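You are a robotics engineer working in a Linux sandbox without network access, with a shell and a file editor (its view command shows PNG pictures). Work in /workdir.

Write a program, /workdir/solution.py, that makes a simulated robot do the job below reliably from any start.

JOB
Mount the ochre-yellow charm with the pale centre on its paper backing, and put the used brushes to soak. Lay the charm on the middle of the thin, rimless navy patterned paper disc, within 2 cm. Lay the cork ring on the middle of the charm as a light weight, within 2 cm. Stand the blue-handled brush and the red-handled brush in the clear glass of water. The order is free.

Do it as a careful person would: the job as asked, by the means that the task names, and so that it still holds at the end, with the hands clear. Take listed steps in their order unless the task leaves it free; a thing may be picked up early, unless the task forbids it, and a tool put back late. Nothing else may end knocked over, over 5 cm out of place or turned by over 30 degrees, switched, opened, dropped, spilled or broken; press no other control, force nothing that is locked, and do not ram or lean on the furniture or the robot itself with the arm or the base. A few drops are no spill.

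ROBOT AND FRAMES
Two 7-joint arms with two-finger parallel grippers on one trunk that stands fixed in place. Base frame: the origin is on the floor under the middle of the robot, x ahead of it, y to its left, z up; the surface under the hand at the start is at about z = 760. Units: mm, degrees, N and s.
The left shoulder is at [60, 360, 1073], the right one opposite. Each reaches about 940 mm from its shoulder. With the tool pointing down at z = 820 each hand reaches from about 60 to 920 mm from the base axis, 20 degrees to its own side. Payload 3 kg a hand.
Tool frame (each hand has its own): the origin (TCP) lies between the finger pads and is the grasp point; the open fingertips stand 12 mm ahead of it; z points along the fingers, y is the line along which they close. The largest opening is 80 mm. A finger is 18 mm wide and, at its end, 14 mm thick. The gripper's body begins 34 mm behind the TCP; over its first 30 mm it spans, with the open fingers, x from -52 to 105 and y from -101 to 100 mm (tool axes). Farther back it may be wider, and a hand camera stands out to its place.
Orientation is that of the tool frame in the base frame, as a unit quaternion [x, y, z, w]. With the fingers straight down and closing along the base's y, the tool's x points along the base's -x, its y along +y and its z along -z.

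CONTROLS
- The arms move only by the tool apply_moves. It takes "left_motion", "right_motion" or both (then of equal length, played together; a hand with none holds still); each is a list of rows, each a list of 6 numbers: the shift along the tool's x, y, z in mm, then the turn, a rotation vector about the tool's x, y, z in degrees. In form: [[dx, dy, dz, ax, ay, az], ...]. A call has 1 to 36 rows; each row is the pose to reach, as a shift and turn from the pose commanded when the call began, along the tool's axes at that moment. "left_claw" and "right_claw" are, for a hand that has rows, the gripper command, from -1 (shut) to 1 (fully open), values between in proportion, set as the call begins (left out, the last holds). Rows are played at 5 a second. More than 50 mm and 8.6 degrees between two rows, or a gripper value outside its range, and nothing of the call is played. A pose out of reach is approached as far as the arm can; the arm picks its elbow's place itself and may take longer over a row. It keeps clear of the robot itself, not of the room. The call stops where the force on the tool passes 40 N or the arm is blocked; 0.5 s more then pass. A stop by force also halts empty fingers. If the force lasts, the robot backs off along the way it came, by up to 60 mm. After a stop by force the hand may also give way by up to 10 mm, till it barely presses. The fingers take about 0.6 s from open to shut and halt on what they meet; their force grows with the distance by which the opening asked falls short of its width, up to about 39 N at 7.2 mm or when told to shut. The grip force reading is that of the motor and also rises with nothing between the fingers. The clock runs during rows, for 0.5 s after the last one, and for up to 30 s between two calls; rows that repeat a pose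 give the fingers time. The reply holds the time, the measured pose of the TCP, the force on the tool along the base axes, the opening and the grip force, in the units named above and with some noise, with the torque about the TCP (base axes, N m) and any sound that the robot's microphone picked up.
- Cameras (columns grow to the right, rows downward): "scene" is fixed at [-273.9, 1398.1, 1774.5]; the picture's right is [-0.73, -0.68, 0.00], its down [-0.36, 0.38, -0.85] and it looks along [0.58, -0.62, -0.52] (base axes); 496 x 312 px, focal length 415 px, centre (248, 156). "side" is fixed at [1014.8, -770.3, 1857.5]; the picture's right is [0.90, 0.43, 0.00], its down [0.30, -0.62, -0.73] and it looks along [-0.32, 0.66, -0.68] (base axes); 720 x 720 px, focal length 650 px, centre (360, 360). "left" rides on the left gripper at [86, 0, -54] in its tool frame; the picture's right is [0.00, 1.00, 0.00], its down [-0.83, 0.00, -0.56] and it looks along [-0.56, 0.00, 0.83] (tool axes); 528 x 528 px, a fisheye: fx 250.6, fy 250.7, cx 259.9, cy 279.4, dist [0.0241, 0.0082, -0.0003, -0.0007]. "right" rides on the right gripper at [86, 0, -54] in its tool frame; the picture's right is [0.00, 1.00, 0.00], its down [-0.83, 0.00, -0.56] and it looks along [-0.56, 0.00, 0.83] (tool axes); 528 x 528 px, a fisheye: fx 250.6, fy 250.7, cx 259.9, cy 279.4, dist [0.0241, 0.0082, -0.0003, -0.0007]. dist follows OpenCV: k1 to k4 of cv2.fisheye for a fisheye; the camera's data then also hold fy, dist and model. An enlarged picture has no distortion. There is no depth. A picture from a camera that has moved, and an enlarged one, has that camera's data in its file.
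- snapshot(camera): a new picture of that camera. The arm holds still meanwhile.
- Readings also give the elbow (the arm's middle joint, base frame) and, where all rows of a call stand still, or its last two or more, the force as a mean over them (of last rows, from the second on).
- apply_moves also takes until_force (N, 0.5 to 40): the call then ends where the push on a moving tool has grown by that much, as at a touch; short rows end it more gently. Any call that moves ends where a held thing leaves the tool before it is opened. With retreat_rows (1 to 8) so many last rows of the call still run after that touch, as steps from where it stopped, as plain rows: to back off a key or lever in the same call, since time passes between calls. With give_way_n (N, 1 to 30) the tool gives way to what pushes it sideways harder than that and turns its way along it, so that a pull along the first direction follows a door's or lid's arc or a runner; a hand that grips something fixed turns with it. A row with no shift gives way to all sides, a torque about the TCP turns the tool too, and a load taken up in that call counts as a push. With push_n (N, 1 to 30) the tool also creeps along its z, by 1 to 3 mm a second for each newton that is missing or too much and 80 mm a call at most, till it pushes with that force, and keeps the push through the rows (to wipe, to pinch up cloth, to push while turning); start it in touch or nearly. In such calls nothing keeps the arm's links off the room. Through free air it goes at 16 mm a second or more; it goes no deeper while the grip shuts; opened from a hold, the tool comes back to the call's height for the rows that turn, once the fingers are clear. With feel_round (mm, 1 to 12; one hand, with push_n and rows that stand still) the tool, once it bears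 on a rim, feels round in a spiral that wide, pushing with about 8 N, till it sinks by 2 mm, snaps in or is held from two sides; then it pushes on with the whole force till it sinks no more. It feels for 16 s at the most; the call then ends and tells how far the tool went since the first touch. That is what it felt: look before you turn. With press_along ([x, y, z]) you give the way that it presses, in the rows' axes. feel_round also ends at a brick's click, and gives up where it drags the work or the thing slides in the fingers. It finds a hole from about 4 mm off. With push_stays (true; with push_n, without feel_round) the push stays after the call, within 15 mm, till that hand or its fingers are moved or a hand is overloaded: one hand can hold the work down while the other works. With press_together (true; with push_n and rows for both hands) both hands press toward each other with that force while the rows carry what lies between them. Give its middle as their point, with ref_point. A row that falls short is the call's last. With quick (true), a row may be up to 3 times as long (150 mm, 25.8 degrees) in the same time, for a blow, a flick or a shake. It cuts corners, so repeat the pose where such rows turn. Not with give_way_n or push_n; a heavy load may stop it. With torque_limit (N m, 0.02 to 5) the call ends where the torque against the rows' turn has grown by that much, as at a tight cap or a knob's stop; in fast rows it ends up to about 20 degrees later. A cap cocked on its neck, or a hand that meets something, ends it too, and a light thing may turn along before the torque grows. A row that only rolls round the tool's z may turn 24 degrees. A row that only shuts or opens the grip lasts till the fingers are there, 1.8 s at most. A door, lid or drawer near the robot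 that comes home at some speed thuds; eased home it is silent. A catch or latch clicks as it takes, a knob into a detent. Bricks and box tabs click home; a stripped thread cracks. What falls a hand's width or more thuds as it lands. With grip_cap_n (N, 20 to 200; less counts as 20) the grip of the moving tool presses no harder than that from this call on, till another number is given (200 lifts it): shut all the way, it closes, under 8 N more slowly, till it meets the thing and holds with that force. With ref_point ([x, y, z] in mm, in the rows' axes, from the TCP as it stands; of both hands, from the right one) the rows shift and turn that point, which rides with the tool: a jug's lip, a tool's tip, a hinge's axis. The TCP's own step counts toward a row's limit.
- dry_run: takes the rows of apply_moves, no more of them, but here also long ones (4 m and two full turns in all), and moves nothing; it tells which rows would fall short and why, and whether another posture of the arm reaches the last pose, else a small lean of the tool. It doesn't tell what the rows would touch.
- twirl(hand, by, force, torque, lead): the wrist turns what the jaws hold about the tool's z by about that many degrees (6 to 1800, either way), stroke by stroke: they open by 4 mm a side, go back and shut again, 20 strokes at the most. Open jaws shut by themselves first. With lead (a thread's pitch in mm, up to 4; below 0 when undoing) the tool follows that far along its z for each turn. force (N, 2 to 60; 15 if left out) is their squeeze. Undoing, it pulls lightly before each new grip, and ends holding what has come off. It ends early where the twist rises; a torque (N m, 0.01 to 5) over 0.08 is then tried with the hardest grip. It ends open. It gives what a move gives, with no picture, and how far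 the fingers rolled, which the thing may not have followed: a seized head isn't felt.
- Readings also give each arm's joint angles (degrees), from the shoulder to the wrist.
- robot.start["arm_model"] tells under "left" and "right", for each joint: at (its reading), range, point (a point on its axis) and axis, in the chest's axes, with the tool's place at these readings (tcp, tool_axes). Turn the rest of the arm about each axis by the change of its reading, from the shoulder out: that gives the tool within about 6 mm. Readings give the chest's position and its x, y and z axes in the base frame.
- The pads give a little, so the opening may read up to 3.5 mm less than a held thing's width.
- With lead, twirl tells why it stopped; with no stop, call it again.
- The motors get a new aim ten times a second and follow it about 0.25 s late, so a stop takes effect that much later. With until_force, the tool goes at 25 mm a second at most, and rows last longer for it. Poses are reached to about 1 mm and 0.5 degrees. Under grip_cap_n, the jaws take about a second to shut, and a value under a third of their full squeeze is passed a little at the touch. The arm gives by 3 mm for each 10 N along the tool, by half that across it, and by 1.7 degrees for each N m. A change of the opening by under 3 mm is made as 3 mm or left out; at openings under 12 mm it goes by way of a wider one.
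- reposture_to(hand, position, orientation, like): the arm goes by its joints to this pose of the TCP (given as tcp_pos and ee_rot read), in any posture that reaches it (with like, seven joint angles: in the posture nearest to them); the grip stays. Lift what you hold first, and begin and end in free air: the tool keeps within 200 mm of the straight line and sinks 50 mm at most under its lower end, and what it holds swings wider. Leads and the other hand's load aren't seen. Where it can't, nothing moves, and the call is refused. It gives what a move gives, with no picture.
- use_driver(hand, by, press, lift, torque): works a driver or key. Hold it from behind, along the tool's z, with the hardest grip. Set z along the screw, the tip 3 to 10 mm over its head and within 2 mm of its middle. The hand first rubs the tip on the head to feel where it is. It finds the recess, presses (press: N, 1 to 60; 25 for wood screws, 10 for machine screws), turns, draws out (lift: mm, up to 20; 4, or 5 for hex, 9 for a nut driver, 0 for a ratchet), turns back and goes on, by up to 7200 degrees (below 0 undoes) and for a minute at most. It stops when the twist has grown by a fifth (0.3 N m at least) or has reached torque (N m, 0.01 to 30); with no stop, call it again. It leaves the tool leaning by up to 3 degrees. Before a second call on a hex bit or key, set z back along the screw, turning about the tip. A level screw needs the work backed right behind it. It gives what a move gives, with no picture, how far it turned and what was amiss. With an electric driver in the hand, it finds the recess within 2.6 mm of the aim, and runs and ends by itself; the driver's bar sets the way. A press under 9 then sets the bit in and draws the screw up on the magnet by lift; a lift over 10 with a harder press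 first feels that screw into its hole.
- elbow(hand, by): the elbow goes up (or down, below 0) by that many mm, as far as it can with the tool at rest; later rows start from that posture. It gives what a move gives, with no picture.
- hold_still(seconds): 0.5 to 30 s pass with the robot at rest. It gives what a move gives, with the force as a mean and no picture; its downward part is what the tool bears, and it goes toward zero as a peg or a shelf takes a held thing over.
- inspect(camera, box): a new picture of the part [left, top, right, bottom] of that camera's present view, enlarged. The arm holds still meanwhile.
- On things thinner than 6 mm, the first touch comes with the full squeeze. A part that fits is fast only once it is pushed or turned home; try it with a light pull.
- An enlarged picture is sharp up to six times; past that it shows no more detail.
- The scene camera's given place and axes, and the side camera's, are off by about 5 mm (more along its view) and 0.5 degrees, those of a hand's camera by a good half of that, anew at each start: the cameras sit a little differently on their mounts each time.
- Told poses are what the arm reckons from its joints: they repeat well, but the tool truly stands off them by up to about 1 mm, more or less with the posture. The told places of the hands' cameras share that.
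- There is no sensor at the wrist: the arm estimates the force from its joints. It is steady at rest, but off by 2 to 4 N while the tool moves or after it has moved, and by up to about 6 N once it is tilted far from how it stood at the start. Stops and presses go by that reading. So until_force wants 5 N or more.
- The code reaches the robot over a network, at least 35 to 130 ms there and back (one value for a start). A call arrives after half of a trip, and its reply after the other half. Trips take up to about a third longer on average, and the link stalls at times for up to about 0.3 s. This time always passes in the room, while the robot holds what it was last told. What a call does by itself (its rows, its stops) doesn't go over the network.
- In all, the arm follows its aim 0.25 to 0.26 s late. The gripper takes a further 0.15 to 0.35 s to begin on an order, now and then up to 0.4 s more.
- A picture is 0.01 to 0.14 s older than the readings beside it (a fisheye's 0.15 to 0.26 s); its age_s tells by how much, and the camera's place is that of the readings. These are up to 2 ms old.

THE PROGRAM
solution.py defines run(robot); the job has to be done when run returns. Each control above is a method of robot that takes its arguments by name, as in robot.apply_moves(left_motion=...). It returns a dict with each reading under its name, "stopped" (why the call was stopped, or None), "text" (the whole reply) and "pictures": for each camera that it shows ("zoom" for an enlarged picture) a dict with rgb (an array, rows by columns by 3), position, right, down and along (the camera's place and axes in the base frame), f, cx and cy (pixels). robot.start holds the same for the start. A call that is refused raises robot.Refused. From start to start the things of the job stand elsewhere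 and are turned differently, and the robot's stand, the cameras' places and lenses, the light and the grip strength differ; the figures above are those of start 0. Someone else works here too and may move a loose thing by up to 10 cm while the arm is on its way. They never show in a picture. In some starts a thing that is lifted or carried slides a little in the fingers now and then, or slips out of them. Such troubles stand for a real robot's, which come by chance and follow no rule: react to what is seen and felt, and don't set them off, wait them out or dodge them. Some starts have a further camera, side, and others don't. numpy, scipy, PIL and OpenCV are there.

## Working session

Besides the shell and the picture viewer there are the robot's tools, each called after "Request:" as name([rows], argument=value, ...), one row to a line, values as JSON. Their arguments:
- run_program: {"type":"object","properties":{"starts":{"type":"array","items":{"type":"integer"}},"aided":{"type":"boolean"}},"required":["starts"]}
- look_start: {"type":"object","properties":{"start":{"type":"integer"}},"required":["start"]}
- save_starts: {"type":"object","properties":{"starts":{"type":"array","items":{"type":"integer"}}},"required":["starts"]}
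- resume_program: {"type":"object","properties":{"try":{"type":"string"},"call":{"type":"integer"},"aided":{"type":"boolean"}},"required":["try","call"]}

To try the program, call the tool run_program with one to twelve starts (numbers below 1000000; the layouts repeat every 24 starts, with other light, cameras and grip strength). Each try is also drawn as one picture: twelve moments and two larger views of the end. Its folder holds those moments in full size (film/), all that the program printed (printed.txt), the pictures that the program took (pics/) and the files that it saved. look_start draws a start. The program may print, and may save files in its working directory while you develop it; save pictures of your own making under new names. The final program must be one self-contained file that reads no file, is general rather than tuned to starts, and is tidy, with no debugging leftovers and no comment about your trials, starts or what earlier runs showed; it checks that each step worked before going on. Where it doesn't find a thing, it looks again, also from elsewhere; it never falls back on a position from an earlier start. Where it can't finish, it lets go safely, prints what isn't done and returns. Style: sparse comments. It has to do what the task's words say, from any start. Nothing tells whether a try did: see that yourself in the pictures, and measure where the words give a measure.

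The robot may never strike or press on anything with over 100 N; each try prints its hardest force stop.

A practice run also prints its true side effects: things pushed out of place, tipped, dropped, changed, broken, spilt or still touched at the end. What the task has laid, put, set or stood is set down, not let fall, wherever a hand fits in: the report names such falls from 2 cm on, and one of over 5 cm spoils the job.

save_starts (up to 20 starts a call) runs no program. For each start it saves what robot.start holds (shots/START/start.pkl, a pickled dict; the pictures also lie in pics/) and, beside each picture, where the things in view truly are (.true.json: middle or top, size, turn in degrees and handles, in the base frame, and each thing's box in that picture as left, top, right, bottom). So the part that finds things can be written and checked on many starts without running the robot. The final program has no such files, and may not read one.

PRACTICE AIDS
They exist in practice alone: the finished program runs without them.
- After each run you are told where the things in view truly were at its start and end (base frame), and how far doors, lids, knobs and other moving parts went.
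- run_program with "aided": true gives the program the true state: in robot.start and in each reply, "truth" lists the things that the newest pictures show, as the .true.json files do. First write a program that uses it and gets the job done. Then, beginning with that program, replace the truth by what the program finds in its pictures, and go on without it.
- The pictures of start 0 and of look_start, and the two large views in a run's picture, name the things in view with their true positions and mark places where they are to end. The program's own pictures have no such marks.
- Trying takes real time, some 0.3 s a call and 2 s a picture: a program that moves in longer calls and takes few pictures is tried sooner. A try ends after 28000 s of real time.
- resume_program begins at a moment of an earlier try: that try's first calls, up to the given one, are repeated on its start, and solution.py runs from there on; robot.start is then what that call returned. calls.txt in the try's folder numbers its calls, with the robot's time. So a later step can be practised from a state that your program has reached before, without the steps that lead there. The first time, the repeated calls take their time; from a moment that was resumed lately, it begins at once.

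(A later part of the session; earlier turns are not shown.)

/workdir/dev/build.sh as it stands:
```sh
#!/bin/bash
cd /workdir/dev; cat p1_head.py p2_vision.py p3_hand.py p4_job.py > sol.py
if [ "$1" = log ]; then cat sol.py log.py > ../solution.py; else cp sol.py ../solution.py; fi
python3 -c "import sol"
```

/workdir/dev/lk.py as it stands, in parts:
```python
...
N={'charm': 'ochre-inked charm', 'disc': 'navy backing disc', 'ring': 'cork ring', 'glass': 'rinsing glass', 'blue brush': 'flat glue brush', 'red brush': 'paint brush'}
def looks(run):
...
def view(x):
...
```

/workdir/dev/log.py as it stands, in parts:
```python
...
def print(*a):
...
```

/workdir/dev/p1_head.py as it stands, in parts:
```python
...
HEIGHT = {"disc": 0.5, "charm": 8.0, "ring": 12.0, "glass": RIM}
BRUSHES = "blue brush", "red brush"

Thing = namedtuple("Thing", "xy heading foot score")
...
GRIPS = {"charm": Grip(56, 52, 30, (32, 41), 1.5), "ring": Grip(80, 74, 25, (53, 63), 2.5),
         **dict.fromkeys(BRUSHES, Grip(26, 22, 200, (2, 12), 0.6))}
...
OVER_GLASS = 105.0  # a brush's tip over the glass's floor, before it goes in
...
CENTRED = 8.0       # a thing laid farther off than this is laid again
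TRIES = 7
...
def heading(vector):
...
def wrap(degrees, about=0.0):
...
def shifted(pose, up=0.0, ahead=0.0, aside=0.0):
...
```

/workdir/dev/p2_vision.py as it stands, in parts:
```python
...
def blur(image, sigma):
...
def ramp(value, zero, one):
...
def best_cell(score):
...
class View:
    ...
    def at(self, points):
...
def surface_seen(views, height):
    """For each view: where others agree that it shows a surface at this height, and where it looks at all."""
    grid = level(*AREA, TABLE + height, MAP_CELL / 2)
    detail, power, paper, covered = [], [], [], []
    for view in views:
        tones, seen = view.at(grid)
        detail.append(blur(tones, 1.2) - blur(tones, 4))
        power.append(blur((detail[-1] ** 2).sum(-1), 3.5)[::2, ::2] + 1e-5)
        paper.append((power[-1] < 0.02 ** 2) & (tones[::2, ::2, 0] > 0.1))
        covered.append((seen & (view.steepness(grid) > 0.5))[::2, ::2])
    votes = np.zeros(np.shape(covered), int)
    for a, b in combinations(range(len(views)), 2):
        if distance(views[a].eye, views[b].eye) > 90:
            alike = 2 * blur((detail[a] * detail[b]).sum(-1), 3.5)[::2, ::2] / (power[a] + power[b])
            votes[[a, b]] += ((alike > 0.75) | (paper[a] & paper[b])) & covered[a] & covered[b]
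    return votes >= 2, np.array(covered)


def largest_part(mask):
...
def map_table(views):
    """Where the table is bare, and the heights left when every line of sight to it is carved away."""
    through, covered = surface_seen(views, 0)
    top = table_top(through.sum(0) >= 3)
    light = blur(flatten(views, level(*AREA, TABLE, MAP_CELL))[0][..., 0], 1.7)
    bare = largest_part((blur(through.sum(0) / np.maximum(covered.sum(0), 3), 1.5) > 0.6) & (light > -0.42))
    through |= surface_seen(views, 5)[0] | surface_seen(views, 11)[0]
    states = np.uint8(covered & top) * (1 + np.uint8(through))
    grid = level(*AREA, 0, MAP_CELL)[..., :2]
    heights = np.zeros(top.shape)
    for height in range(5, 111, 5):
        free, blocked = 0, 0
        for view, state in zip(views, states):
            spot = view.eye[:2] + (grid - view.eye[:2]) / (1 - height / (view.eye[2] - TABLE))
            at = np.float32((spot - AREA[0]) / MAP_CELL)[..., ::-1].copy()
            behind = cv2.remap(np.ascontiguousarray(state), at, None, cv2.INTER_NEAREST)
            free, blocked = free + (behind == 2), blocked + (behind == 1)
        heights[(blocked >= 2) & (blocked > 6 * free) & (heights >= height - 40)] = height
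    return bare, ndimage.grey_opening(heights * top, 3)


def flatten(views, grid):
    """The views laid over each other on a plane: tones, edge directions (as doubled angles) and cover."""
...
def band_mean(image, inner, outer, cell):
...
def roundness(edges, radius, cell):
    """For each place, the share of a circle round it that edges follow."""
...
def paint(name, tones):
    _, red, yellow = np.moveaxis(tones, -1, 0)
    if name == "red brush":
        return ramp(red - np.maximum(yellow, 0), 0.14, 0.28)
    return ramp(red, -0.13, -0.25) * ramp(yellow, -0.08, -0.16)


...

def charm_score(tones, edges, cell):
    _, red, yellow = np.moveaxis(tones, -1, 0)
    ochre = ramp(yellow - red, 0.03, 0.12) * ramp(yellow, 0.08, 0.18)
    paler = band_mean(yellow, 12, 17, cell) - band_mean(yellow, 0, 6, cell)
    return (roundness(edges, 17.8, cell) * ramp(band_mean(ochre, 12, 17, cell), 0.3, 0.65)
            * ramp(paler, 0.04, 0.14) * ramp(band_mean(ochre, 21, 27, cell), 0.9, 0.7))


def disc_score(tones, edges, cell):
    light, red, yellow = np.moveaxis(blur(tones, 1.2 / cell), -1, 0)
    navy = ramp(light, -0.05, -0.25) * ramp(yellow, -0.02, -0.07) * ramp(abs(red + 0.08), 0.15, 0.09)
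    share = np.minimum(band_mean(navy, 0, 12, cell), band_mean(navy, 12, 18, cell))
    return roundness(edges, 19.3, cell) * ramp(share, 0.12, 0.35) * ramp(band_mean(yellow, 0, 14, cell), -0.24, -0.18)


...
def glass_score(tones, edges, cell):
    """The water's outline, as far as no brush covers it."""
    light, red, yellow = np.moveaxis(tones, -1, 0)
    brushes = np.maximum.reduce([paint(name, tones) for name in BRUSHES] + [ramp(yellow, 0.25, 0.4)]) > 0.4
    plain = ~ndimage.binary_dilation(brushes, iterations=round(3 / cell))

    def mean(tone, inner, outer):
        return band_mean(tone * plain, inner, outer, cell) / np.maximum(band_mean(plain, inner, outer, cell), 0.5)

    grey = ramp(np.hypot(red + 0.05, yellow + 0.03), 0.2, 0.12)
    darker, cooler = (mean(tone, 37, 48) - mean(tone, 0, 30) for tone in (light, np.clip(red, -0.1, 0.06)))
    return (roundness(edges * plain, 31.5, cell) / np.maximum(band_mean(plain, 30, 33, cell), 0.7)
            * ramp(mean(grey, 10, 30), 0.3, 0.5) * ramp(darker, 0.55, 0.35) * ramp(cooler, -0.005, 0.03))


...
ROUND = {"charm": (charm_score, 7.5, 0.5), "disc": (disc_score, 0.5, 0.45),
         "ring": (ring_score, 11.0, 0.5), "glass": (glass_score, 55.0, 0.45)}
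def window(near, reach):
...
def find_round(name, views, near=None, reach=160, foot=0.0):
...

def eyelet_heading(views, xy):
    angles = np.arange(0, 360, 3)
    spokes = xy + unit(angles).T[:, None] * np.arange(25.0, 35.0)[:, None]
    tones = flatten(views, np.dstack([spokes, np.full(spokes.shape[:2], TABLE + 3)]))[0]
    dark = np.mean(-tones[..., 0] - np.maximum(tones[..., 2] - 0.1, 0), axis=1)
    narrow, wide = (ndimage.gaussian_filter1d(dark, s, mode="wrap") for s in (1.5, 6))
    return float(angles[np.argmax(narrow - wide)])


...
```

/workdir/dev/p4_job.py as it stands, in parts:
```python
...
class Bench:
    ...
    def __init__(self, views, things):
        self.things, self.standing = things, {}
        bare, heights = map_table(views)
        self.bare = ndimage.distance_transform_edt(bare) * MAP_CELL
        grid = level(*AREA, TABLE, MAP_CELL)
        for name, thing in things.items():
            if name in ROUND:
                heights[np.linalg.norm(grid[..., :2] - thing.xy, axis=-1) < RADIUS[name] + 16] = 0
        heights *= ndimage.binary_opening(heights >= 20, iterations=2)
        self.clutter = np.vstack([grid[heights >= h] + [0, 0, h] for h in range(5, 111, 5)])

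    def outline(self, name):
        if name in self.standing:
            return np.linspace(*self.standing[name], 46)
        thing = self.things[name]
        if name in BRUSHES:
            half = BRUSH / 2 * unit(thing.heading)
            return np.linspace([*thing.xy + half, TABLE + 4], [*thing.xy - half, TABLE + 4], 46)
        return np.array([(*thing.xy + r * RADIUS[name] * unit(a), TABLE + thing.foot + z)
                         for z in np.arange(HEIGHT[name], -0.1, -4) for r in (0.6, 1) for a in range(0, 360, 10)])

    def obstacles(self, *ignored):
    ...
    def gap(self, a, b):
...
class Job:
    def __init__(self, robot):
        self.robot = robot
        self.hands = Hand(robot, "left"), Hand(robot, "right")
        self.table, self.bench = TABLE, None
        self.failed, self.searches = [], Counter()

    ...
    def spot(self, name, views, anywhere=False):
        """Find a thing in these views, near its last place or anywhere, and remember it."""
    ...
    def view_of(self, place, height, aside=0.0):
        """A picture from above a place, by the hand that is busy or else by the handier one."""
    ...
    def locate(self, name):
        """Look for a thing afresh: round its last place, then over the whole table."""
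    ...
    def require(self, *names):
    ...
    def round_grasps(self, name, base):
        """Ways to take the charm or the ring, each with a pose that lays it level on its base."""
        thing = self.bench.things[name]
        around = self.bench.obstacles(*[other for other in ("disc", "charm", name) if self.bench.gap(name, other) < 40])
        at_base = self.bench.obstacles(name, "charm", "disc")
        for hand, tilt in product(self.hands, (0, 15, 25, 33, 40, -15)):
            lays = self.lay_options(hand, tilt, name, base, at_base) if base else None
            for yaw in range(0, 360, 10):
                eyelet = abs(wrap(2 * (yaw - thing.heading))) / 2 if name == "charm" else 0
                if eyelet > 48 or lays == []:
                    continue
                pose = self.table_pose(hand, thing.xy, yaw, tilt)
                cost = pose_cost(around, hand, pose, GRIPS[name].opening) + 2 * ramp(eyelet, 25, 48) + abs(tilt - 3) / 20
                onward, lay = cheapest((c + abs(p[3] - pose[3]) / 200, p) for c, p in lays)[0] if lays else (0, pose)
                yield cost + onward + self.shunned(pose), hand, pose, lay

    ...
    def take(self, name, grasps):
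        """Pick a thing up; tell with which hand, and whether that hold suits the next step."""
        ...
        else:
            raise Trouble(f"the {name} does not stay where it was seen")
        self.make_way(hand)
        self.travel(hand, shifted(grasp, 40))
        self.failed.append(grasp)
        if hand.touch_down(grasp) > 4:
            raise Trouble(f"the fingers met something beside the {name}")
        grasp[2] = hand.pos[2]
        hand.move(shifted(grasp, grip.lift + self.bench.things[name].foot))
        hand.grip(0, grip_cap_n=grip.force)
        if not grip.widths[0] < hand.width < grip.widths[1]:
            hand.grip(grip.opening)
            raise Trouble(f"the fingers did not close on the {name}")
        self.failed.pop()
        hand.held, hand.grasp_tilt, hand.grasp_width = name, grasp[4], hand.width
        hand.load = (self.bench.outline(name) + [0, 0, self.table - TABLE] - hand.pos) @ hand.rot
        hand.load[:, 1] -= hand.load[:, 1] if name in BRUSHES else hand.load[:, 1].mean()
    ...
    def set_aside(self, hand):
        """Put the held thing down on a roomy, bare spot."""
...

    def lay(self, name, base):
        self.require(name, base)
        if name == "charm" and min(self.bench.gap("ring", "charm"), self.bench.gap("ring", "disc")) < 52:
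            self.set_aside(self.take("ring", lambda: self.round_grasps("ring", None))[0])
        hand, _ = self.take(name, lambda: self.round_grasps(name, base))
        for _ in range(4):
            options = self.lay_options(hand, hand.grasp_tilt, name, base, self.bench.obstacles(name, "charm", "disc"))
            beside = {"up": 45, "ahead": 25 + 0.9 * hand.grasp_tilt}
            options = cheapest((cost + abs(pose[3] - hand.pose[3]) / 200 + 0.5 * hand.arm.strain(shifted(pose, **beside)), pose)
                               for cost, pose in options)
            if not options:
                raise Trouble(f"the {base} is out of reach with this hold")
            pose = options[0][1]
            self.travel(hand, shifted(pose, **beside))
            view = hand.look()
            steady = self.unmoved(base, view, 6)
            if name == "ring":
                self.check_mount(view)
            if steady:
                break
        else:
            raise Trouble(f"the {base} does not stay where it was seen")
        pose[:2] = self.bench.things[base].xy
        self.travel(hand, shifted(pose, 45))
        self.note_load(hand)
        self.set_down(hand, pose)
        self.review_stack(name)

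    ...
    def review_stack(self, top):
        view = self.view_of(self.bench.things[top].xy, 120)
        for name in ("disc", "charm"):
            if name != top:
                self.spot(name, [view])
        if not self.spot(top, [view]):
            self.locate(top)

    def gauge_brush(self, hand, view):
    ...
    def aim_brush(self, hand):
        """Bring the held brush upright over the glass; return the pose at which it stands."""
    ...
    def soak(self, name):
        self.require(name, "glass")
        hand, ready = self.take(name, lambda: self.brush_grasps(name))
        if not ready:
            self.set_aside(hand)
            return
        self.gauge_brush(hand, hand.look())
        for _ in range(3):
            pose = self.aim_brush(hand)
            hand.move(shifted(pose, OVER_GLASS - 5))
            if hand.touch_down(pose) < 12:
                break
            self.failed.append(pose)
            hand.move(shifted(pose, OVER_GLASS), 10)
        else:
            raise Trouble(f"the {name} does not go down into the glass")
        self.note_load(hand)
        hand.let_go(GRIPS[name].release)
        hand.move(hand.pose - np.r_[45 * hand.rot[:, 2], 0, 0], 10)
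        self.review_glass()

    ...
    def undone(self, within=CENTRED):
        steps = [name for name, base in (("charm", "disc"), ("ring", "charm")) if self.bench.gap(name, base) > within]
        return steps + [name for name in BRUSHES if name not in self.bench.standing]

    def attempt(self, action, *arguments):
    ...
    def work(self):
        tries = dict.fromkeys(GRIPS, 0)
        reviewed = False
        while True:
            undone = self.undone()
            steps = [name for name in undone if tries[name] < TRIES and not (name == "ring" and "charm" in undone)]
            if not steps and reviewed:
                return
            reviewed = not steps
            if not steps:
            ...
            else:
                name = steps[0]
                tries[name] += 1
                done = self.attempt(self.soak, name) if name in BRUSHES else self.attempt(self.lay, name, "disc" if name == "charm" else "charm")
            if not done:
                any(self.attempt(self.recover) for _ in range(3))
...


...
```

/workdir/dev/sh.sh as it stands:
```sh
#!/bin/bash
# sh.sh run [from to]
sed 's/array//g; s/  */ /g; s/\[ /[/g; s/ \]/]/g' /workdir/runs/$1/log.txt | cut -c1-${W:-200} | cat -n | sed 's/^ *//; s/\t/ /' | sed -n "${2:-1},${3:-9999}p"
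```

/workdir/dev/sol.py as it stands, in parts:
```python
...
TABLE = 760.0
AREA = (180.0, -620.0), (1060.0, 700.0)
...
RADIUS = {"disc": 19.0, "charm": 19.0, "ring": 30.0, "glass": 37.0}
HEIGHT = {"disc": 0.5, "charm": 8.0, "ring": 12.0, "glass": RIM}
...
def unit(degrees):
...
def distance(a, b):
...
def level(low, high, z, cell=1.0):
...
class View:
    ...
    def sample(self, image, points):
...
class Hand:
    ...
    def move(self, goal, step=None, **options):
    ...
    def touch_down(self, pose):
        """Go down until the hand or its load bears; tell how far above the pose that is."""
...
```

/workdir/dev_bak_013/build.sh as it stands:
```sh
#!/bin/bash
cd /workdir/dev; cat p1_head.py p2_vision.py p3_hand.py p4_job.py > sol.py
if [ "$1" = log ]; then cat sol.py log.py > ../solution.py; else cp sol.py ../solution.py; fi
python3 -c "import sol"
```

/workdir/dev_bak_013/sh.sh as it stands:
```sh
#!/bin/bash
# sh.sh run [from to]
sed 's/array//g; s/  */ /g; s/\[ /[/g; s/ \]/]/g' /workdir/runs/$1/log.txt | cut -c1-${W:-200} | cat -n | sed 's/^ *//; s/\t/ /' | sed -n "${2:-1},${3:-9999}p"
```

```bash
cd /workdir/dev; cat > t18.py <<'E'
from lk import *
import re,sys
rows=[]; S=[]
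for d in sorted(glob.glob('../runs/014_*')):
    run=os.path.basename(d); D=looks(run); ims=[]
    for n,off,i in re.findall(r'MARK (\w+) (\d+) (\d+)',open(d+'/log.txt').read()):
        x=D[int(i)]; v=view(x); T=x['truth']
        c=np.array(T[N['charm']]['centre'][:2])-8.5*unit(T[N['charm']]['yaw']+90); r=np.array(T[N['ring']]['centre'][:2]); di=np.array(T[N['disc']]['centre'][:2])
        top,base=(c,di) if n=='charm' else (r,c)
        im=v.sample(v.rgb,level(top-48,top+48,TABLE+7,0.55))[0][...,::-1].astype(np.uint8).copy()
        cv2.putText(im,f"{run[9:]}:{i} {distance(top,base):.0f} t{T[N[n]]['tilt']}",(2,14),0,.5,(0,0,255),1); ims.append(im[:174,:174])
    rows.append(np.hstack(ims))
cv2.imwrite('m.png',np.vstack(rows))
E
python3 t18.py; for s in 25 30 32; do echo == $s; W=130 ./sh.sh 014_start$s | grep -B14 -E "^[0-9]+ lay:" | grep -E "spot|touch|grip|lay:|!!|plan"; done
```

```text
== 25
223  spot ring (([809. , 29.4]), 0, 8.0, 0.83) true [809.0, 31.0, 772.0] yaw -119.0 tilt 13
226  spot ring (([809.6, 29.5]), 0, 8.0, 0.74) true [809.0, 31.0, 772.0] yaw -119.0 tilt 13
229  touch None 0.2
231 !! 227 ['stops so far: 1, the hardest at 40 N', 'stopped in row 1 (left hand): the force on the tool passed its limit at 40 N (the
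232  grip 0 14.8
233 !! 230 ['stops so far: 1, the hardest at 40 N']
234  grip 80 80.0
235 lay: the fingers did not close on the ring
250  spot ring (([797.9, 7.6]), 0, 0.0, 0.8) true [801.0, 8.0, 770.0] yaw -131.0 tilt 8
251 !! 243 ['stops so far: 1, the hardest at 40 N']
254  spot ring (([797.2, 7.8]), 0, 0.0, 0.7) true [801.0, 8.0, 770.0] yaw -131.0 tilt 8
255 !! 246 ['stops so far: 1, the hardest at 40 N']
257 !! 247 ['stops so far: 1, the hardest at 40 N']
259 !! 248 ['stops so far: 1, the hardest at 40 N']
261  touch None 6.7
262 lay: the fingers met something beside the ring
276  spot ring (([797.9, 4.7]), 0, 0.0, 0.82) true [801.0, 6.0, 770.0] yaw -132.0 tilt 8
277 !! 260 ['stops so far: 1, the hardest at 40 N']
279 !! 261 ['stops so far: 1, the hardest at 40 N']
282  spot ring (([796.7, 5.4]), 0, 0.0, 0.71) true [801.0, 6.0, 770.0] yaw -132.0 tilt 8
283 !! 264 ['stops so far: 1, the hardest at 40 N']
285 !! 265 ['stops so far: 1, the hardest at 40 N']
287 !! 266 ['stops so far: 1, the hardest at 40 N']
289  touch None 6.9
290 lay: the fingers met something beside the ring
== 30
211 plan right [766.8 -1.6 774.5 180. 15.] [767.8 -19.3 785. 180. 15.]
214  spot ring (([767.3, -1.4]), 0, 8.0, 0.86) true [767.0, -2.0, 772.0] yaw -65.0 tilt 12
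217  spot ring (([768., -2.]), 0, 8.0, 0.79) true [767.0, -2.0, 772.0] yaw -65.0 tilt 12
220  touch None 0.3
222  grip 0 18.5
223  grip 80 80.1
224 lay: the fingers did not close on the ring
274  spot ring (([751.5, -38.7]), 0, 0.0, 0.74) true [755.0, -39.0, 771.0] yaw -102.0 tilt 9
277  touch None 1.3
279  grip 0 59.5
283  spot charm (([770.9, -26.3]), 342, 0.0, 0.95) true [780.0, -29.0, 764.0] yaw -107.0 tilt 1
284  spot disc None true [768.0, -22.0, 761.0] yaw 96.0 tilt 1
285 lay: the charm has left the middle of its disc
== 32
204 plan left [817.5 160.1 773.6 -160. 15.] [827.8 145.5 784.1 -160. 15.]
207  spot ring (([818.4, 160.3]), 0, 8.0, 0.79) true [817.0, 160.0, 772.0] yaw 32.0 tilt 12
210  spot ring (([818.3, 160.2]), 0, 8.0, 0.76) true [817.0, 160.0, 772.0] yaw 32.0 tilt 12
213  touch None 1.1
215  grip 0 18.7
216  grip 80 79.9
217 lay: the fingers did not close on the ring
```

View /workdir/dev/m.png

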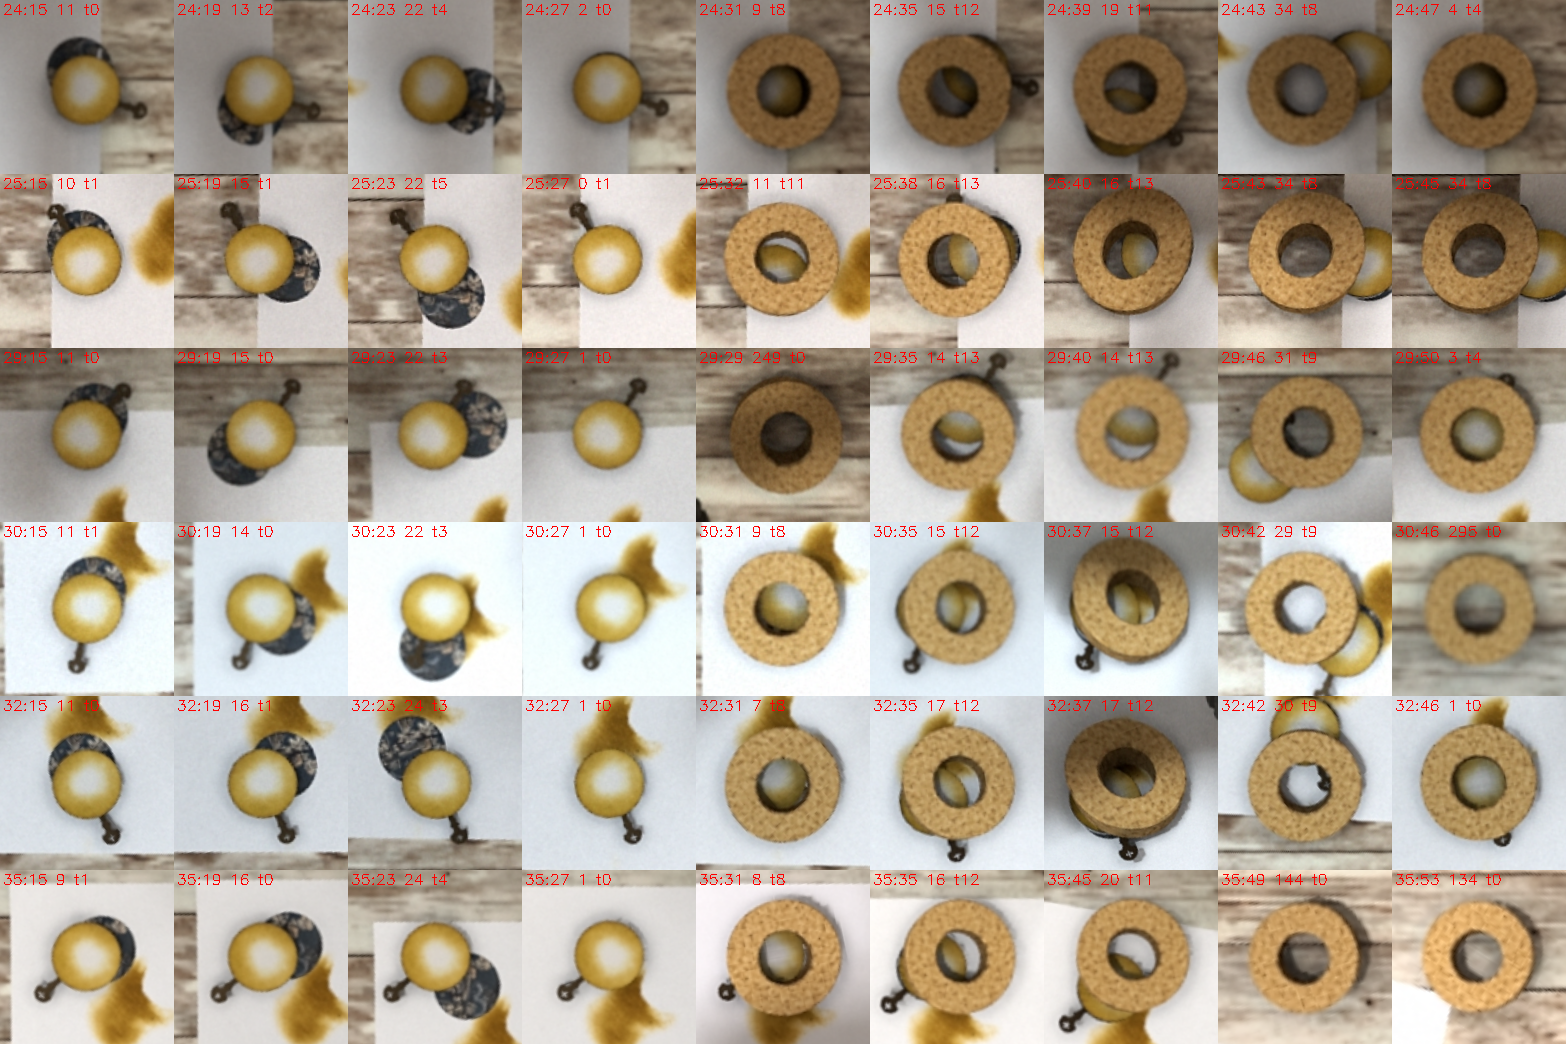

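```bash
cd /workdir/dev; python3 - <<'E'
s=open('p2_vision.py').read()
s=s.replace('''def charm_score(tones, edges, cell):
    _, red, yellow = np.moveaxis(tones, -1, 0)
    ochre = ramp(yellow - red, 0.03, 0.12) * ramp(yellow, 0.08, 0.18)
''','''def charm_score(tones, edges, cell):
    ochre, yellow = paint("charm", tones), tones[..., 2]
''')
s=s.replace('''    light, red, yellow = np.moveaxis(blur(tones, 1.2 / cell), -1, 0)
    navy = ramp(light, -0.05, -0.25) * ramp(yellow, -0.02, -0.07) * ramp(abs(red + 0.08), 0.15, 0.09)
''','''    tones = blur(tones, 1.2 / cell)
    navy, yellow = paint("disc", tones), tones[..., 2]
''')
s=s.replace('''    _, red, yellow = np.moveaxis(tones, -1, 0)
    if name == "red brush":
''','''    light, red, yellow = np.moveaxis(tones, -1, 0)
    if name == "charm":
        return ramp(yellow - red, 0.03, 0.12) * ramp(yellow, 0.08, 0.18)
    if name == "disc":
        return ramp(light, -0.05, -0.25) * ramp(yellow, -0.02, -0.07) * ramp(abs(red + 0.08), 0.15, 0.09)
    if name == "red brush":
''')
s=s.replace('''def eyelet_heading(''','''def radii_seen(view, grid, xy, height):
    """How far from a place the lines of sight to the grid pass, at a height over the table."""
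    share = (view.eye[2] - TABLE - height) / (view.eye[2] - grid[..., 2:])
    return np.linalg.norm(view.eye[:2] + (grid[..., :2] - view.eye[:2]) * share - xy, axis=-1)


def find_peeping(name, view, top, xy):
    """The middle of a round thing of which a crescent shows beside the thing on top of it."""
    grid = level(*window(xy, 75), TABLE + ROUND[name][1])
    tones, edges, shown = flatten([view], grid)
    radii = np.minimum(*(radii_seen(view, grid, xy, height) for height in (HEIGHT[name], HEIGHT[name] + HEIGHT[top])))
    shown &= radii > RADIUS[top] + 2
    rim = RADIUS[name] - (name == "charm")
    coloured = band_mean(paint(name, blur(tones, 1.2)) * shown, 10, 18, 1) / np.maximum(band_mean(shown, 10, 18, 1), 0.2)
    score = (roundness(edges * shown, rim, 1) / np.maximum(band_mean(shown, rim - 1, rim + 1, 1), 0.4)
             * ramp(coloured, 0.1, 0.3) * (radii < RADIUS[top] + rim))
    print('PEEP',round(score.max(),2),end=' ')
    return grid[tuple(best_cell(score))][:2] if score.max() > 0.0 else None


def shows_pale_centre(view, xy):
    """Whether the hole of the ring shows the charm's pale centre near its own middle."""
    grid = level(*window(xy, 14), TABLE + HEIGHT["charm"])
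    tones, shown = view.at(grid)
    for height in (HEIGHT["charm"], HEIGHT["charm"] + HEIGHT["ring"]):
        shown &= radii_seen(view, grid, xy, height) < 12
    spots, yellow = grid[shown][:, :2] - xy, tones[shown][:, 2]
    if len(spots) < 100:
        return None
    centres = np.array(list(product(range(-12, 13), repeat=2)))
    fits = np.corrcoef(yellow, ramp(np.linalg.norm(spots - centres[:, None], axis=-1), 5, 14))[0, 1:]
    return len(spots), fits.max(), np.linalg.norm(centres[fits.argmax()]), np.ptp(yellow)


def eyelet_heading(''')
open('p2_vision.py','w').write(s)
E
./build.sh log
cat > t19.py <<'E'
from lk import *
import re,sys
for d in sorted(sum((glob.glob(f'../runs/{p}_*') for p in sys.argv[1:]),[])):
    run=os.path.basename(d); D=looks(run)
    for i,x in enumerate(D):
        if x['held'] or abs(x['pose'][2]-880)>2 or abs(x['pose'][4]-20)>1 or i<13: continue
        T=x['truth']; c=np.array(T[N['charm']]['centre'][:2])-8.5*unit(T[N['charm']]['yaw']+90); r=np.array(T[N['ring']]['centre'][:2]); di=np.array(T[N['disc']]['centre'][:2])
        n,b,top,base=('ring','charm',r,c) if distance(r,c)<45 else ('charm','disc',c,di)
        v=view(x); t=find_round(n,[v],top,60,8. if n=='ring' else 0.)
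        if not t: print(run,i,'no',n); continue
        print(n,f'{distance(top,base):04.1f}',run[:3]+run[9:],i,end=' '); p=find_peeping(b,v,n,t.xy)
        print(None if p is None else round(distance(p,base)), np.array(shows_pale_centre(v,t.xy)) if n=='ring' else '')
E
python3 t19.py 011 012 013 014 > o19.txt; sort o19.txt | awk '$2>4' | sed 's/  */ /g'; echo; awk '$2<=4 && $1=="charm"{printf "%s ",$6}' o19.txt; echo; awk '$2<=4 && $1=="ring"{printf "%s ",$6}' o19.txt; echo; awk '$2<=4 && $1=="ring"' o19.txt | sed 's/.*\[//; s/\]//; s/  */ /g' | tr '\n' ';'
```

```text
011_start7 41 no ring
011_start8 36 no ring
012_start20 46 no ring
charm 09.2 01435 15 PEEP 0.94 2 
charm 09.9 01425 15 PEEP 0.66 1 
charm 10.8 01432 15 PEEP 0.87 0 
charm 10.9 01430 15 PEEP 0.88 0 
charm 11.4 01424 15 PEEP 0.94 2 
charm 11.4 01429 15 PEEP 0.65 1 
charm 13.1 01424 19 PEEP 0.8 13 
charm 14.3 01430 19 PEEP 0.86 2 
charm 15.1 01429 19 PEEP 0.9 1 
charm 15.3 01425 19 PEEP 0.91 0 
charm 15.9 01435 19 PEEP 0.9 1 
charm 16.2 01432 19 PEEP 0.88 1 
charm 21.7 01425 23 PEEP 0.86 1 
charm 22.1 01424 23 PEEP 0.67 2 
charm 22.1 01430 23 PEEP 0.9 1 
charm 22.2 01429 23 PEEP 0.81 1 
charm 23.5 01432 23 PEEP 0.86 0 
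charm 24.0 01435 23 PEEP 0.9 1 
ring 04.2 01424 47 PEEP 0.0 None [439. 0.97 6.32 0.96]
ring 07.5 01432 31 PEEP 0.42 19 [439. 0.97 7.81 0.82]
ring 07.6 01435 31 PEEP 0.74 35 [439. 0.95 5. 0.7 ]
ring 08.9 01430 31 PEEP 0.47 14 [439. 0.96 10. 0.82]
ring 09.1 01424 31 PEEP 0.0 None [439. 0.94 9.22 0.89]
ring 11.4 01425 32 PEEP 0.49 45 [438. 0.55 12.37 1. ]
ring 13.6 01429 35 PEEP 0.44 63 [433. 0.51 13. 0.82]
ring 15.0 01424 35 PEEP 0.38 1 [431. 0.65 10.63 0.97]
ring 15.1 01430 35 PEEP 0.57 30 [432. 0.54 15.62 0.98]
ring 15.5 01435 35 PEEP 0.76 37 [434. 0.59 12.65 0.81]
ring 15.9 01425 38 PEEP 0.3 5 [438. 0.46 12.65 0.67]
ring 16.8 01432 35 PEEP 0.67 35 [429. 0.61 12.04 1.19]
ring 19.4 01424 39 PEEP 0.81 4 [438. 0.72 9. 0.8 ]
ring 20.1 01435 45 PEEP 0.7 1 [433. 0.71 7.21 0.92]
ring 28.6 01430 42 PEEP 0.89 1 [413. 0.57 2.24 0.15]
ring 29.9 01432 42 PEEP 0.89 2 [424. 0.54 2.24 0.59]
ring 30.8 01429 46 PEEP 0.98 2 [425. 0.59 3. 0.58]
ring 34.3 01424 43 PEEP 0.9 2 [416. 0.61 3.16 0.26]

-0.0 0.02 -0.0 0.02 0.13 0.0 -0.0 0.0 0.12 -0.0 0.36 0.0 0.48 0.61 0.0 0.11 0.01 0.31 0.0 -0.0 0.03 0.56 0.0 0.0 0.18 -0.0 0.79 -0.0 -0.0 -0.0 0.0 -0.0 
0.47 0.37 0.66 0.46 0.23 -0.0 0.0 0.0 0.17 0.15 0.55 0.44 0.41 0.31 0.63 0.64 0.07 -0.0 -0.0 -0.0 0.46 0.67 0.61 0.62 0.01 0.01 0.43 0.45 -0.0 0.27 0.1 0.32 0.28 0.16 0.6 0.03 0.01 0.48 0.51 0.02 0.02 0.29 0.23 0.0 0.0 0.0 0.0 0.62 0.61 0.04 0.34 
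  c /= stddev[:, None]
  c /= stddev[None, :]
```

```bash
cd /workdir/dev; python3 - <<'E'
from lk import *
for d in sorted(glob.glob('../runs/01[1-4]_*')):
    run=os.path.basename(d); prev=None; o=[]
    for i,x in enumerate(looks(run)):
        t=x['truth'].get('ink-stained scrap paper')
        if not t: continue
        k=[k for k in t if 'corner' in k][0]; C=np.array(t[k])
        if prev is not None and abs(C-prev).max()>2: o.append((i,x['held'],int(abs(C-prev).max())))
        prev=C
    if o: print(run,o)
E
```

```text
012_start10 [(14, 'charm', 163)]
013_start28 [(24, None, 168), (43, None, 17), (51, 'ring', 3)]
014_start29 [(22, 'charm', 3), (26, 'charm', 3), (41, None, 6)]
014_start30 [(15, None, 4), (38, None, 6), (45, 'ring', 3)]
014_start32 [(38, None, 169)]
014_start35 [(45, None, 155), (48, 'ring', 7), (53, None, 7)]
```

```bash
cd /workdir/dev; python3 - <<'E'
from lk import *
for run in ('013_start28','012_start10','014_start32','014_start35'):
    prev=None; print(run)
    for i,x in enumerate(looks(run)):
        t=x['truth'].get('ink-stained scrap paper')
        if not t: continue
        k=[k for k in t if 'corner' in k][0]; C=np.array(t[k])
        if prev is None or abs(C-prev).max()>2: print(i,x['held'],C.astype(int).tolist())
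        prev=C
E
python3 lk.py 013_start28 21 24 39 42 43 44
```

```text
013_start28
4 None [[675, -18, 760], [676, 148, 763], [530, 148, 760], [529, -18, 763]]
24 None [[697, 150, 763], [552, 175, 760], [525, 11, 763], [669, -13, 760]]
43 None [[684, 145, 763], [541, 173, 760], [509, 10, 760], [652, -18, 760]]
51 ring [[683, 145, 763], [540, 173, 760], [508, 10, 763], [652, -18, 760]]
012_start10
2 None [[825, -19, 760], [826, 147, 763], [680, 148, 760], [679, -18, 763]]
14 charm [[830, 143, 763], [684, 150, 760], [676, -15, 763], [822, -22, 760]]
014_start32
1 None [[875, 81, 760], [876, 247, 763], [730, 248, 760], [729, 82, 763]]
38 None [[880, 250, 763], [734, 256, 760], [727, 90, 763], [873, 84, 760]]
014_start35
4 None [[725, -68, 760], [726, 97, 763], [580, 98, 760], [579, -68, 763]]
45 None [[741, 80, 763], [597, 105, 760], [569, -59, 763], [713, -83, 760]]
48 ring [[741, 75, 763], [598, 106, 760], [564, -57, 763], [706, -87, 760]]
53 None [[744, 68, 763], [602, 104, 760], [562, -57, 763], [704, -93, 760]]
```

View /workdir/dev/m.png

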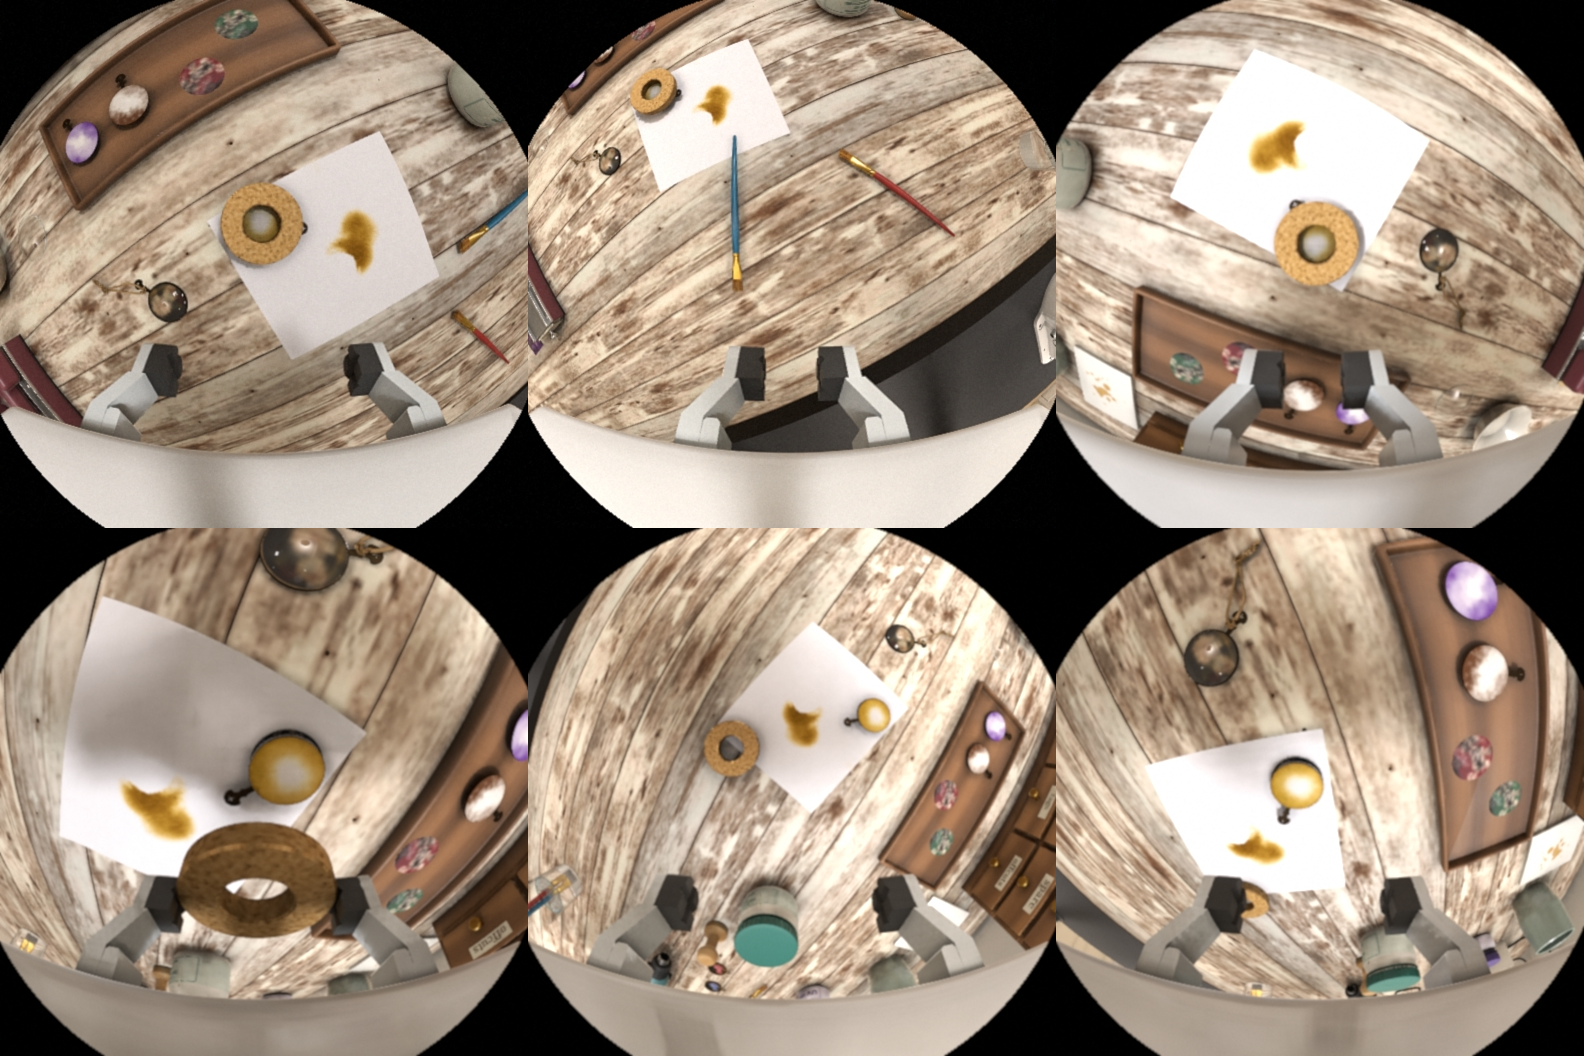

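```bash
cd /workdir/dev; python3 - <<'E'
def sub(f,*pairs):
    s=open(f).read()
    for a,b in pairs:
        assert s.count(a)==1,(f,a,s.count(a))
        s=s.replace(a,b)
    open(f,'w').write(s)
sub('p2_vision.py',
("""    print('PEEP',round(score.max(),2),end=' ')
    return grid[tuple(best_cell(score))][:2] if score.max() > 0.0 else None
""","""    return grid[tuple(best_cell(score))][:2] if score.max() > least else None
"""),
("""    rim = RADIUS[name] - (name == "charm")
""","""    rim, least = (18, 0.78) if name == "charm" else (19, 0.6)
"""),
("""    if len(spots) < 100:
        return None
""","""    if len(spots) < 100:
        return False
"""),
("""ramp(np.linalg.norm(spots - centres[:, None], axis=-1), 5, 14))[0, 1:]
    return len(spots), fits.max(), np.linalg.norm(centres[fits.argmax()]), np.ptp(yellow)
""","""np.maximum(np.linalg.norm(spots - centres[:, None], axis=-1), 5))[0, 1:]
    return fits.max() > 0.82 and np.linalg.norm(centres[fits.argmax()]) < CENTRED
"""),
('''    """For each view: where others agree that it shows a surface at this height, and where it looks at all."""''',
 '''    """For each view: where others agree that it shows a surface at this height, where paper, where anything."""'''),
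("    return votes >= 2, np.array(covered)","    return votes >= 2, np.logical_and(paper, covered), np.array(covered)"),
("    through, covered = surface_seen(views, 0)","    through, paper, covered = surface_seen(views, 0)"),
("""    bare = largest_part((blur(through.sum(0) / np.maximum(covered.sum(0), 3), 1.5) > 0.6) & (light > -0.42))
""","""    flat, blank = (blur(seen.sum(0) / np.maximum(covered.sum(0), 3), 1.5) > 0.6 for seen in (through, paper))
    sheets = ndimage.binary_dilation(ndimage.binary_erosion(blank, iterations=3), iterations=9)
    bare = largest_part(flat & (light > -0.42) & ~sheets)
"""))
sub('p1_head.py',('''BRUSHES = "blue brush", "red brush"
''','''BASE = {"charm": "disc", "ring": "charm"}
BRUSHES = "blue brush", "red brush"
'''))
sub('p4_job.py',
("        self.things, self.standing = things, {}\n","        self.things, self.standing, self.ring_askew = things, {}, False\n"),
("""        return np.array([(*thing.xy + r * RADIUS[name] * unit(a), TABLE + thing.foot + z)
                         for z in np.arange(HEIGHT[name], -0.1, -4) for r in (0.6, 1) for a in range(0, 360, 10)])
""","""        eyelet = [(*thing.xy + r * unit(thing.heading), TABLE + 3) for r in (25, 30, 35) if name == "charm"]
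        return np.array(eyelet + [(*thing.xy + r * RADIUS[name] * unit(a), TABLE + thing.foot + z)
                                  for z, r, a in product(np.arange(HEIGHT[name], -0.1, -4), (0.6, 1), range(0, 360, 10))])
"""),
("        self.failed, self.searches = [], Counter()","        self.failed, self.searches, self.tries = [], Counter(), Counter()"),
("""        around = self.bench.obstacles(*[other for other in ("disc", "charm", name) if self.bench.gap(name, other) < 40])
""","""        around = self.bench.obstacles(*[other for other in ("disc", name) if self.bench.gap(name, other) < 50])
        sticks_out = thing.heading if name == "charm" else None
        if name == "ring" and 5 < self.bench.gap("ring", "charm") < 48:
            sticks_out = heading(self.bench.things["charm"].xy - thing.xy)
"""),
("""                eyelet = abs(wrap(2 * (yaw - thing.heading))) / 2 if name == "charm" else 0
                if eyelet > 48 or lays == []:
""","""                skew = 0 if sticks_out is None else abs(wrap(2 * (yaw - sticks_out))) / 2
                if skew > 48 or lays == []:
"""),
("2 * ramp(eyelet, 25, 48)","2 * ramp(skew, 25, 48)"),
("grip.lift + self.bench.things[name].foot))","grip.lift + min(self.bench.things[name].foot, 3)))"),
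("""    def lay(self, name, base):
        self.require(name, base)
""","""    def lay(self, name):
        base = BASE[name]
        self.require(name, base)
"""),
("""            self.set_aside(self.take("ring", lambda: self.round_grasps("ring", None))[0])
""","""            self.set_aside(self.take("ring", lambda: self.round_grasps("ring", None))[0])
            self.review_stack(name)
            return
"""),
("""        view = self.view_of(self.bench.things[top].xy, 120)
        for name in ("disc", "charm"):
            if name != top:
                self.spot(name, [view])
        if not self.spot(top, [view]):
            self.locate(top)
""","""        \"\"\"See how the top thing lies. What it hides counts as unmoved, unless that shows off centre.\"\"\"
        things, base = self.bench.things, BASE[top]
        view = self.view_of(things[top].xy, 120)
        seen = {name: self.spot(name, [view]) for name in dict.fromkeys(("disc", "charm", top))}
        self.bench.ring_askew = False
        if not seen[top]:
            self.locate(top)
        elif not seen[base] and self.bench.gap(top, base) < 50 and self.tries[top] < TRIES - 2:
            self.bench.ring_askew = top == "ring" and not shows_pale_centre(view, things[top].xy)
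            xy = find_peeping(base, view, top, things[top].xy)
            if xy is not None and (top == "charm" or self.bench.ring_askew):
                things[base] = things[base]._replace(xy=xy)
"""),
("""        for _ in range(3):
            pose = self.aim_brush(hand)
            hand.move(shifted(pose, OVER_GLASS - 5))
            if hand.touch_down(pose) < 12:
                break
            self.failed.append(pose)
            hand.move(shifted(pose, OVER_GLASS), 10)
""","""        tried_at = np.inf, np.inf
        for _ in range(4):
            pose = self.aim_brush(hand)
            hand.move(shifted(pose, OVER_GLASS - 5))
            above, glass = hand.touch_down(pose), self.bench.things["glass"].xy
            # A touch at an odd height is trusted only once the glass has been seen to stand still.
            if -2 < above < 3 or (above < 12 and distance(tried_at, glass) < 8):
                break
            if above >= 12:
                self.failed.append(pose)
            tried_at = glass
            hand.move(shifted(pose, OVER_GLASS), 10)
"""),
("""        steps = [name for name, base in (("charm", "disc"), ("ring", "charm")) if self.bench.gap(name, base) > within]
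""","""        steps = [name for name, base in BASE.items()
                 if self.bench.gap(name, base) > within or (name == "ring" and self.bench.ring_askew)]
"""),
("""        tries = dict.fromkeys(GRIPS, 0)
""",""),
("if tries[name] < TRIES and","if self.tries[name] < TRIES and"),
("""                tries[name] += 1
                done = self.attempt(self.soak, name) if name in BRUSHES else self.attempt(self.lay, name, "disc" if name == "charm" else "charm")
""","""                self.tries[name] += 1
                done = self.attempt(self.soak if name in BRUSHES else self.lay, name)
"""))
E
./build.sh log; sed -i 's/np.array(shows_pale_centre(v,t.xy))/shows_pale_centre(v,t.xy)/; s/round(distance(p,base))/(round(distance(p,base)),round(distance(p,t.xy)))/' t19.py; python3 t19.py 011 012 013 014 > o19.txt; sort o19.txt | grep -vE "^ring 0[0-4].* True|^charm 0[0-4].* None" | tr '\n' ';'; cat hm.py; python3 hm.py 013_start28 014_start24 014_start25 014_start29 014_start30 014_start35
```

```text
011_start7 41 no ring;011_start8 36 no ring;012_start20 46 no ring;charm 00.3 01218 15 (7, 7) ;charm 02.2 01424 27 (11, 8) ;charm 09.2 01435 15 (2, 10) ;charm 09.9 01425 15 (1, 10) ;charm 10.8 01432 15 (0, 10) ;charm 10.9 01430 15 (0, 10) ;charm 11.4 01424 15 (2, 12) ;charm 11.4 01429 15 (1, 11) ;charm 13.1 01424 19 (13, 7) ;charm 14.3 01430 19 (2, 15) ;charm 15.1 01429 19 (1, 15) ;charm 15.3 01425 19 (0, 17) ;charm 15.9 01435 19 (1, 16) ;charm 16.2 01432 19 (1, 16) ;charm 21.7 01425 23 (1, 22) ;charm 22.1 01424 23 (2, 21) ;charm 22.1 01430 23 (1, 22) ;charm 22.2 01429 23 (1, 24) ;charm 23.5 01432 23 (0, 24) ;charm 24.0 01435 23 (1, 23) ;ring 07.5 01432 31 None False;ring 07.6 01435 31 None True;ring 08.9 01430 31 None False;ring 09.1 01424 31 None False;ring 11.4 01425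 32 None False;ring 13.6 01429 35 None False;ring 15.0 01424 35 None False;ring 15.1 01430 35 None False;ring 15.5 01435 35 None False;ring 15.9 01425 38 None False;ring 16.8 01432 35 None False;ring 19.4 01424 39 (4, 21) False;ring 20.1 01435 45 None False;ring 28.6 01430 42 (1, 28) False;ring 29.9 01432 42 (2, 28) False;ring 30.8 01429 46 (2, 30) False;ring 34.3 01424 43 (2, 34) False;from lk import *
import sys
def hmap(run,scale=2):
    D=looks(run); V=[view(d) for d in D[:12]]
    t=flatten(V,level(*AREA,TABLE,3/scale))[0]
    l,r,y=np.moveaxis(t,-1,0); g=l-(r-y)/3; im=np.uint8(np.clip(np.exp(np.dstack([g+r,g,g-y]))*150,0,255))
    B=Bench(V,{})
    H=np.zeros(level(*AREA,0,MAP_CELL).shape[:2])
    ij=np.round((B.clutter[:,:2]-AREA[0])/MAP_CELL).astype(int)
    np.maximum.at(H,(ij[:,0],ij[:,1]),B.clutter[:,2]-TABLE)
    H2=cv2.resize(H,im.shape[1::-1],interpolation=cv2.INTER_NEAREST)
    col=cv2.applyColorMap(np.uint8(H2/110*255),cv2.COLORMAP_JET)[...,::-1]
    return np.where(H2[...,None]>0,0.4*im+0.6*col,im).astype(np.uint8)[::-1,::-1,::-1],H
if __name__=='__main__':
    cv2.imwrite('hm_a.png',np.hstack([hmap(r)[0] for r in sys.argv[1:]]))
```

View /workdir/dev/hm_a.png

```text
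read_image /workdir/dev/hm_a.png failed: ret.returncode=1, ret.stderr=b'convert: the picture is 5280x587 pixels; each side may be at most 4096\n'
```

```bash
cd /workdir/dev; python3 - <<'E'
s=open('p2_vision.py').read()
a="ramp(coloured, 0.1, 0.3) * (radii < RADIUS[top] + rim))"
if a in s: s=s.replace(a,"ramp(coloured, 0.1, 0.3) * (radii > 11) * (radii < RADIUS[top] + rim))")
open('p2_vision.py','w').write(s)
E
./build.sh log; python3 t19.py 011 012 013 014 > o19.txt; sort o19.txt | grep "^charm" | grep -vE "^charm 0[0-4].* None" | tr '\n' ';'
cat > bm.py <<'E'
from lk import *
import sys
ims=[]
for run in sys.argv[1:]:
    D=looks(run); V=[view(d) for d in D[:12]]
    t=flatten(V,level(*AREA,TABLE,3))[0]
    l,r,y=np.moveaxis(t,-1,0); g=l-(r-y)/3; im=np.clip(np.exp(np.dstack([g+r,g,g-y]))*150,0,255)
    bare,_=map_table(V)
    ims.append(np.where(bare[...,None],im*[.6,1,.6],im).astype(np.uint8)[::-1,::-1,::-1])
cv2.imwrite('m.png',np.vstack([np.hstack(ims[i:i+3]) for i in range(0,len(ims),3)]))
E
python3 bm.py 013_start28 014_start24 014_start25 014_start29 014_start30 014_start35
```

```text
charm 09.2 01435 15 (3, 12) ;charm 09.9 01425 15 (2, 11) ;charm 10.8 01432 15 (1, 11) ;charm 10.9 01430 15 (1, 11) ;charm 11.4 01424 15 (2, 12) ;charm 11.4 01429 15 (1, 12) ;charm 13.1 01424 19 (2, 14) ;charm 14.3 01430 19 (2, 15) ;charm 15.1 01429 19 (1, 15) ;charm 15.3 01425 19 (0, 17) ;charm 15.9 01435 19 (1, 16) ;charm 16.2 01432 19 (1, 16) ;charm 21.7 01425 23 (1, 22) ;charm 22.1 01424 23 (2, 21) ;charm 22.1 01430 23 (1, 22) ;charm 22.2 01429 23 (1, 24) ;charm 23.5 01432 23 (0, 24) ;charm 24.0 01435 23 (1, 23) ;
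```

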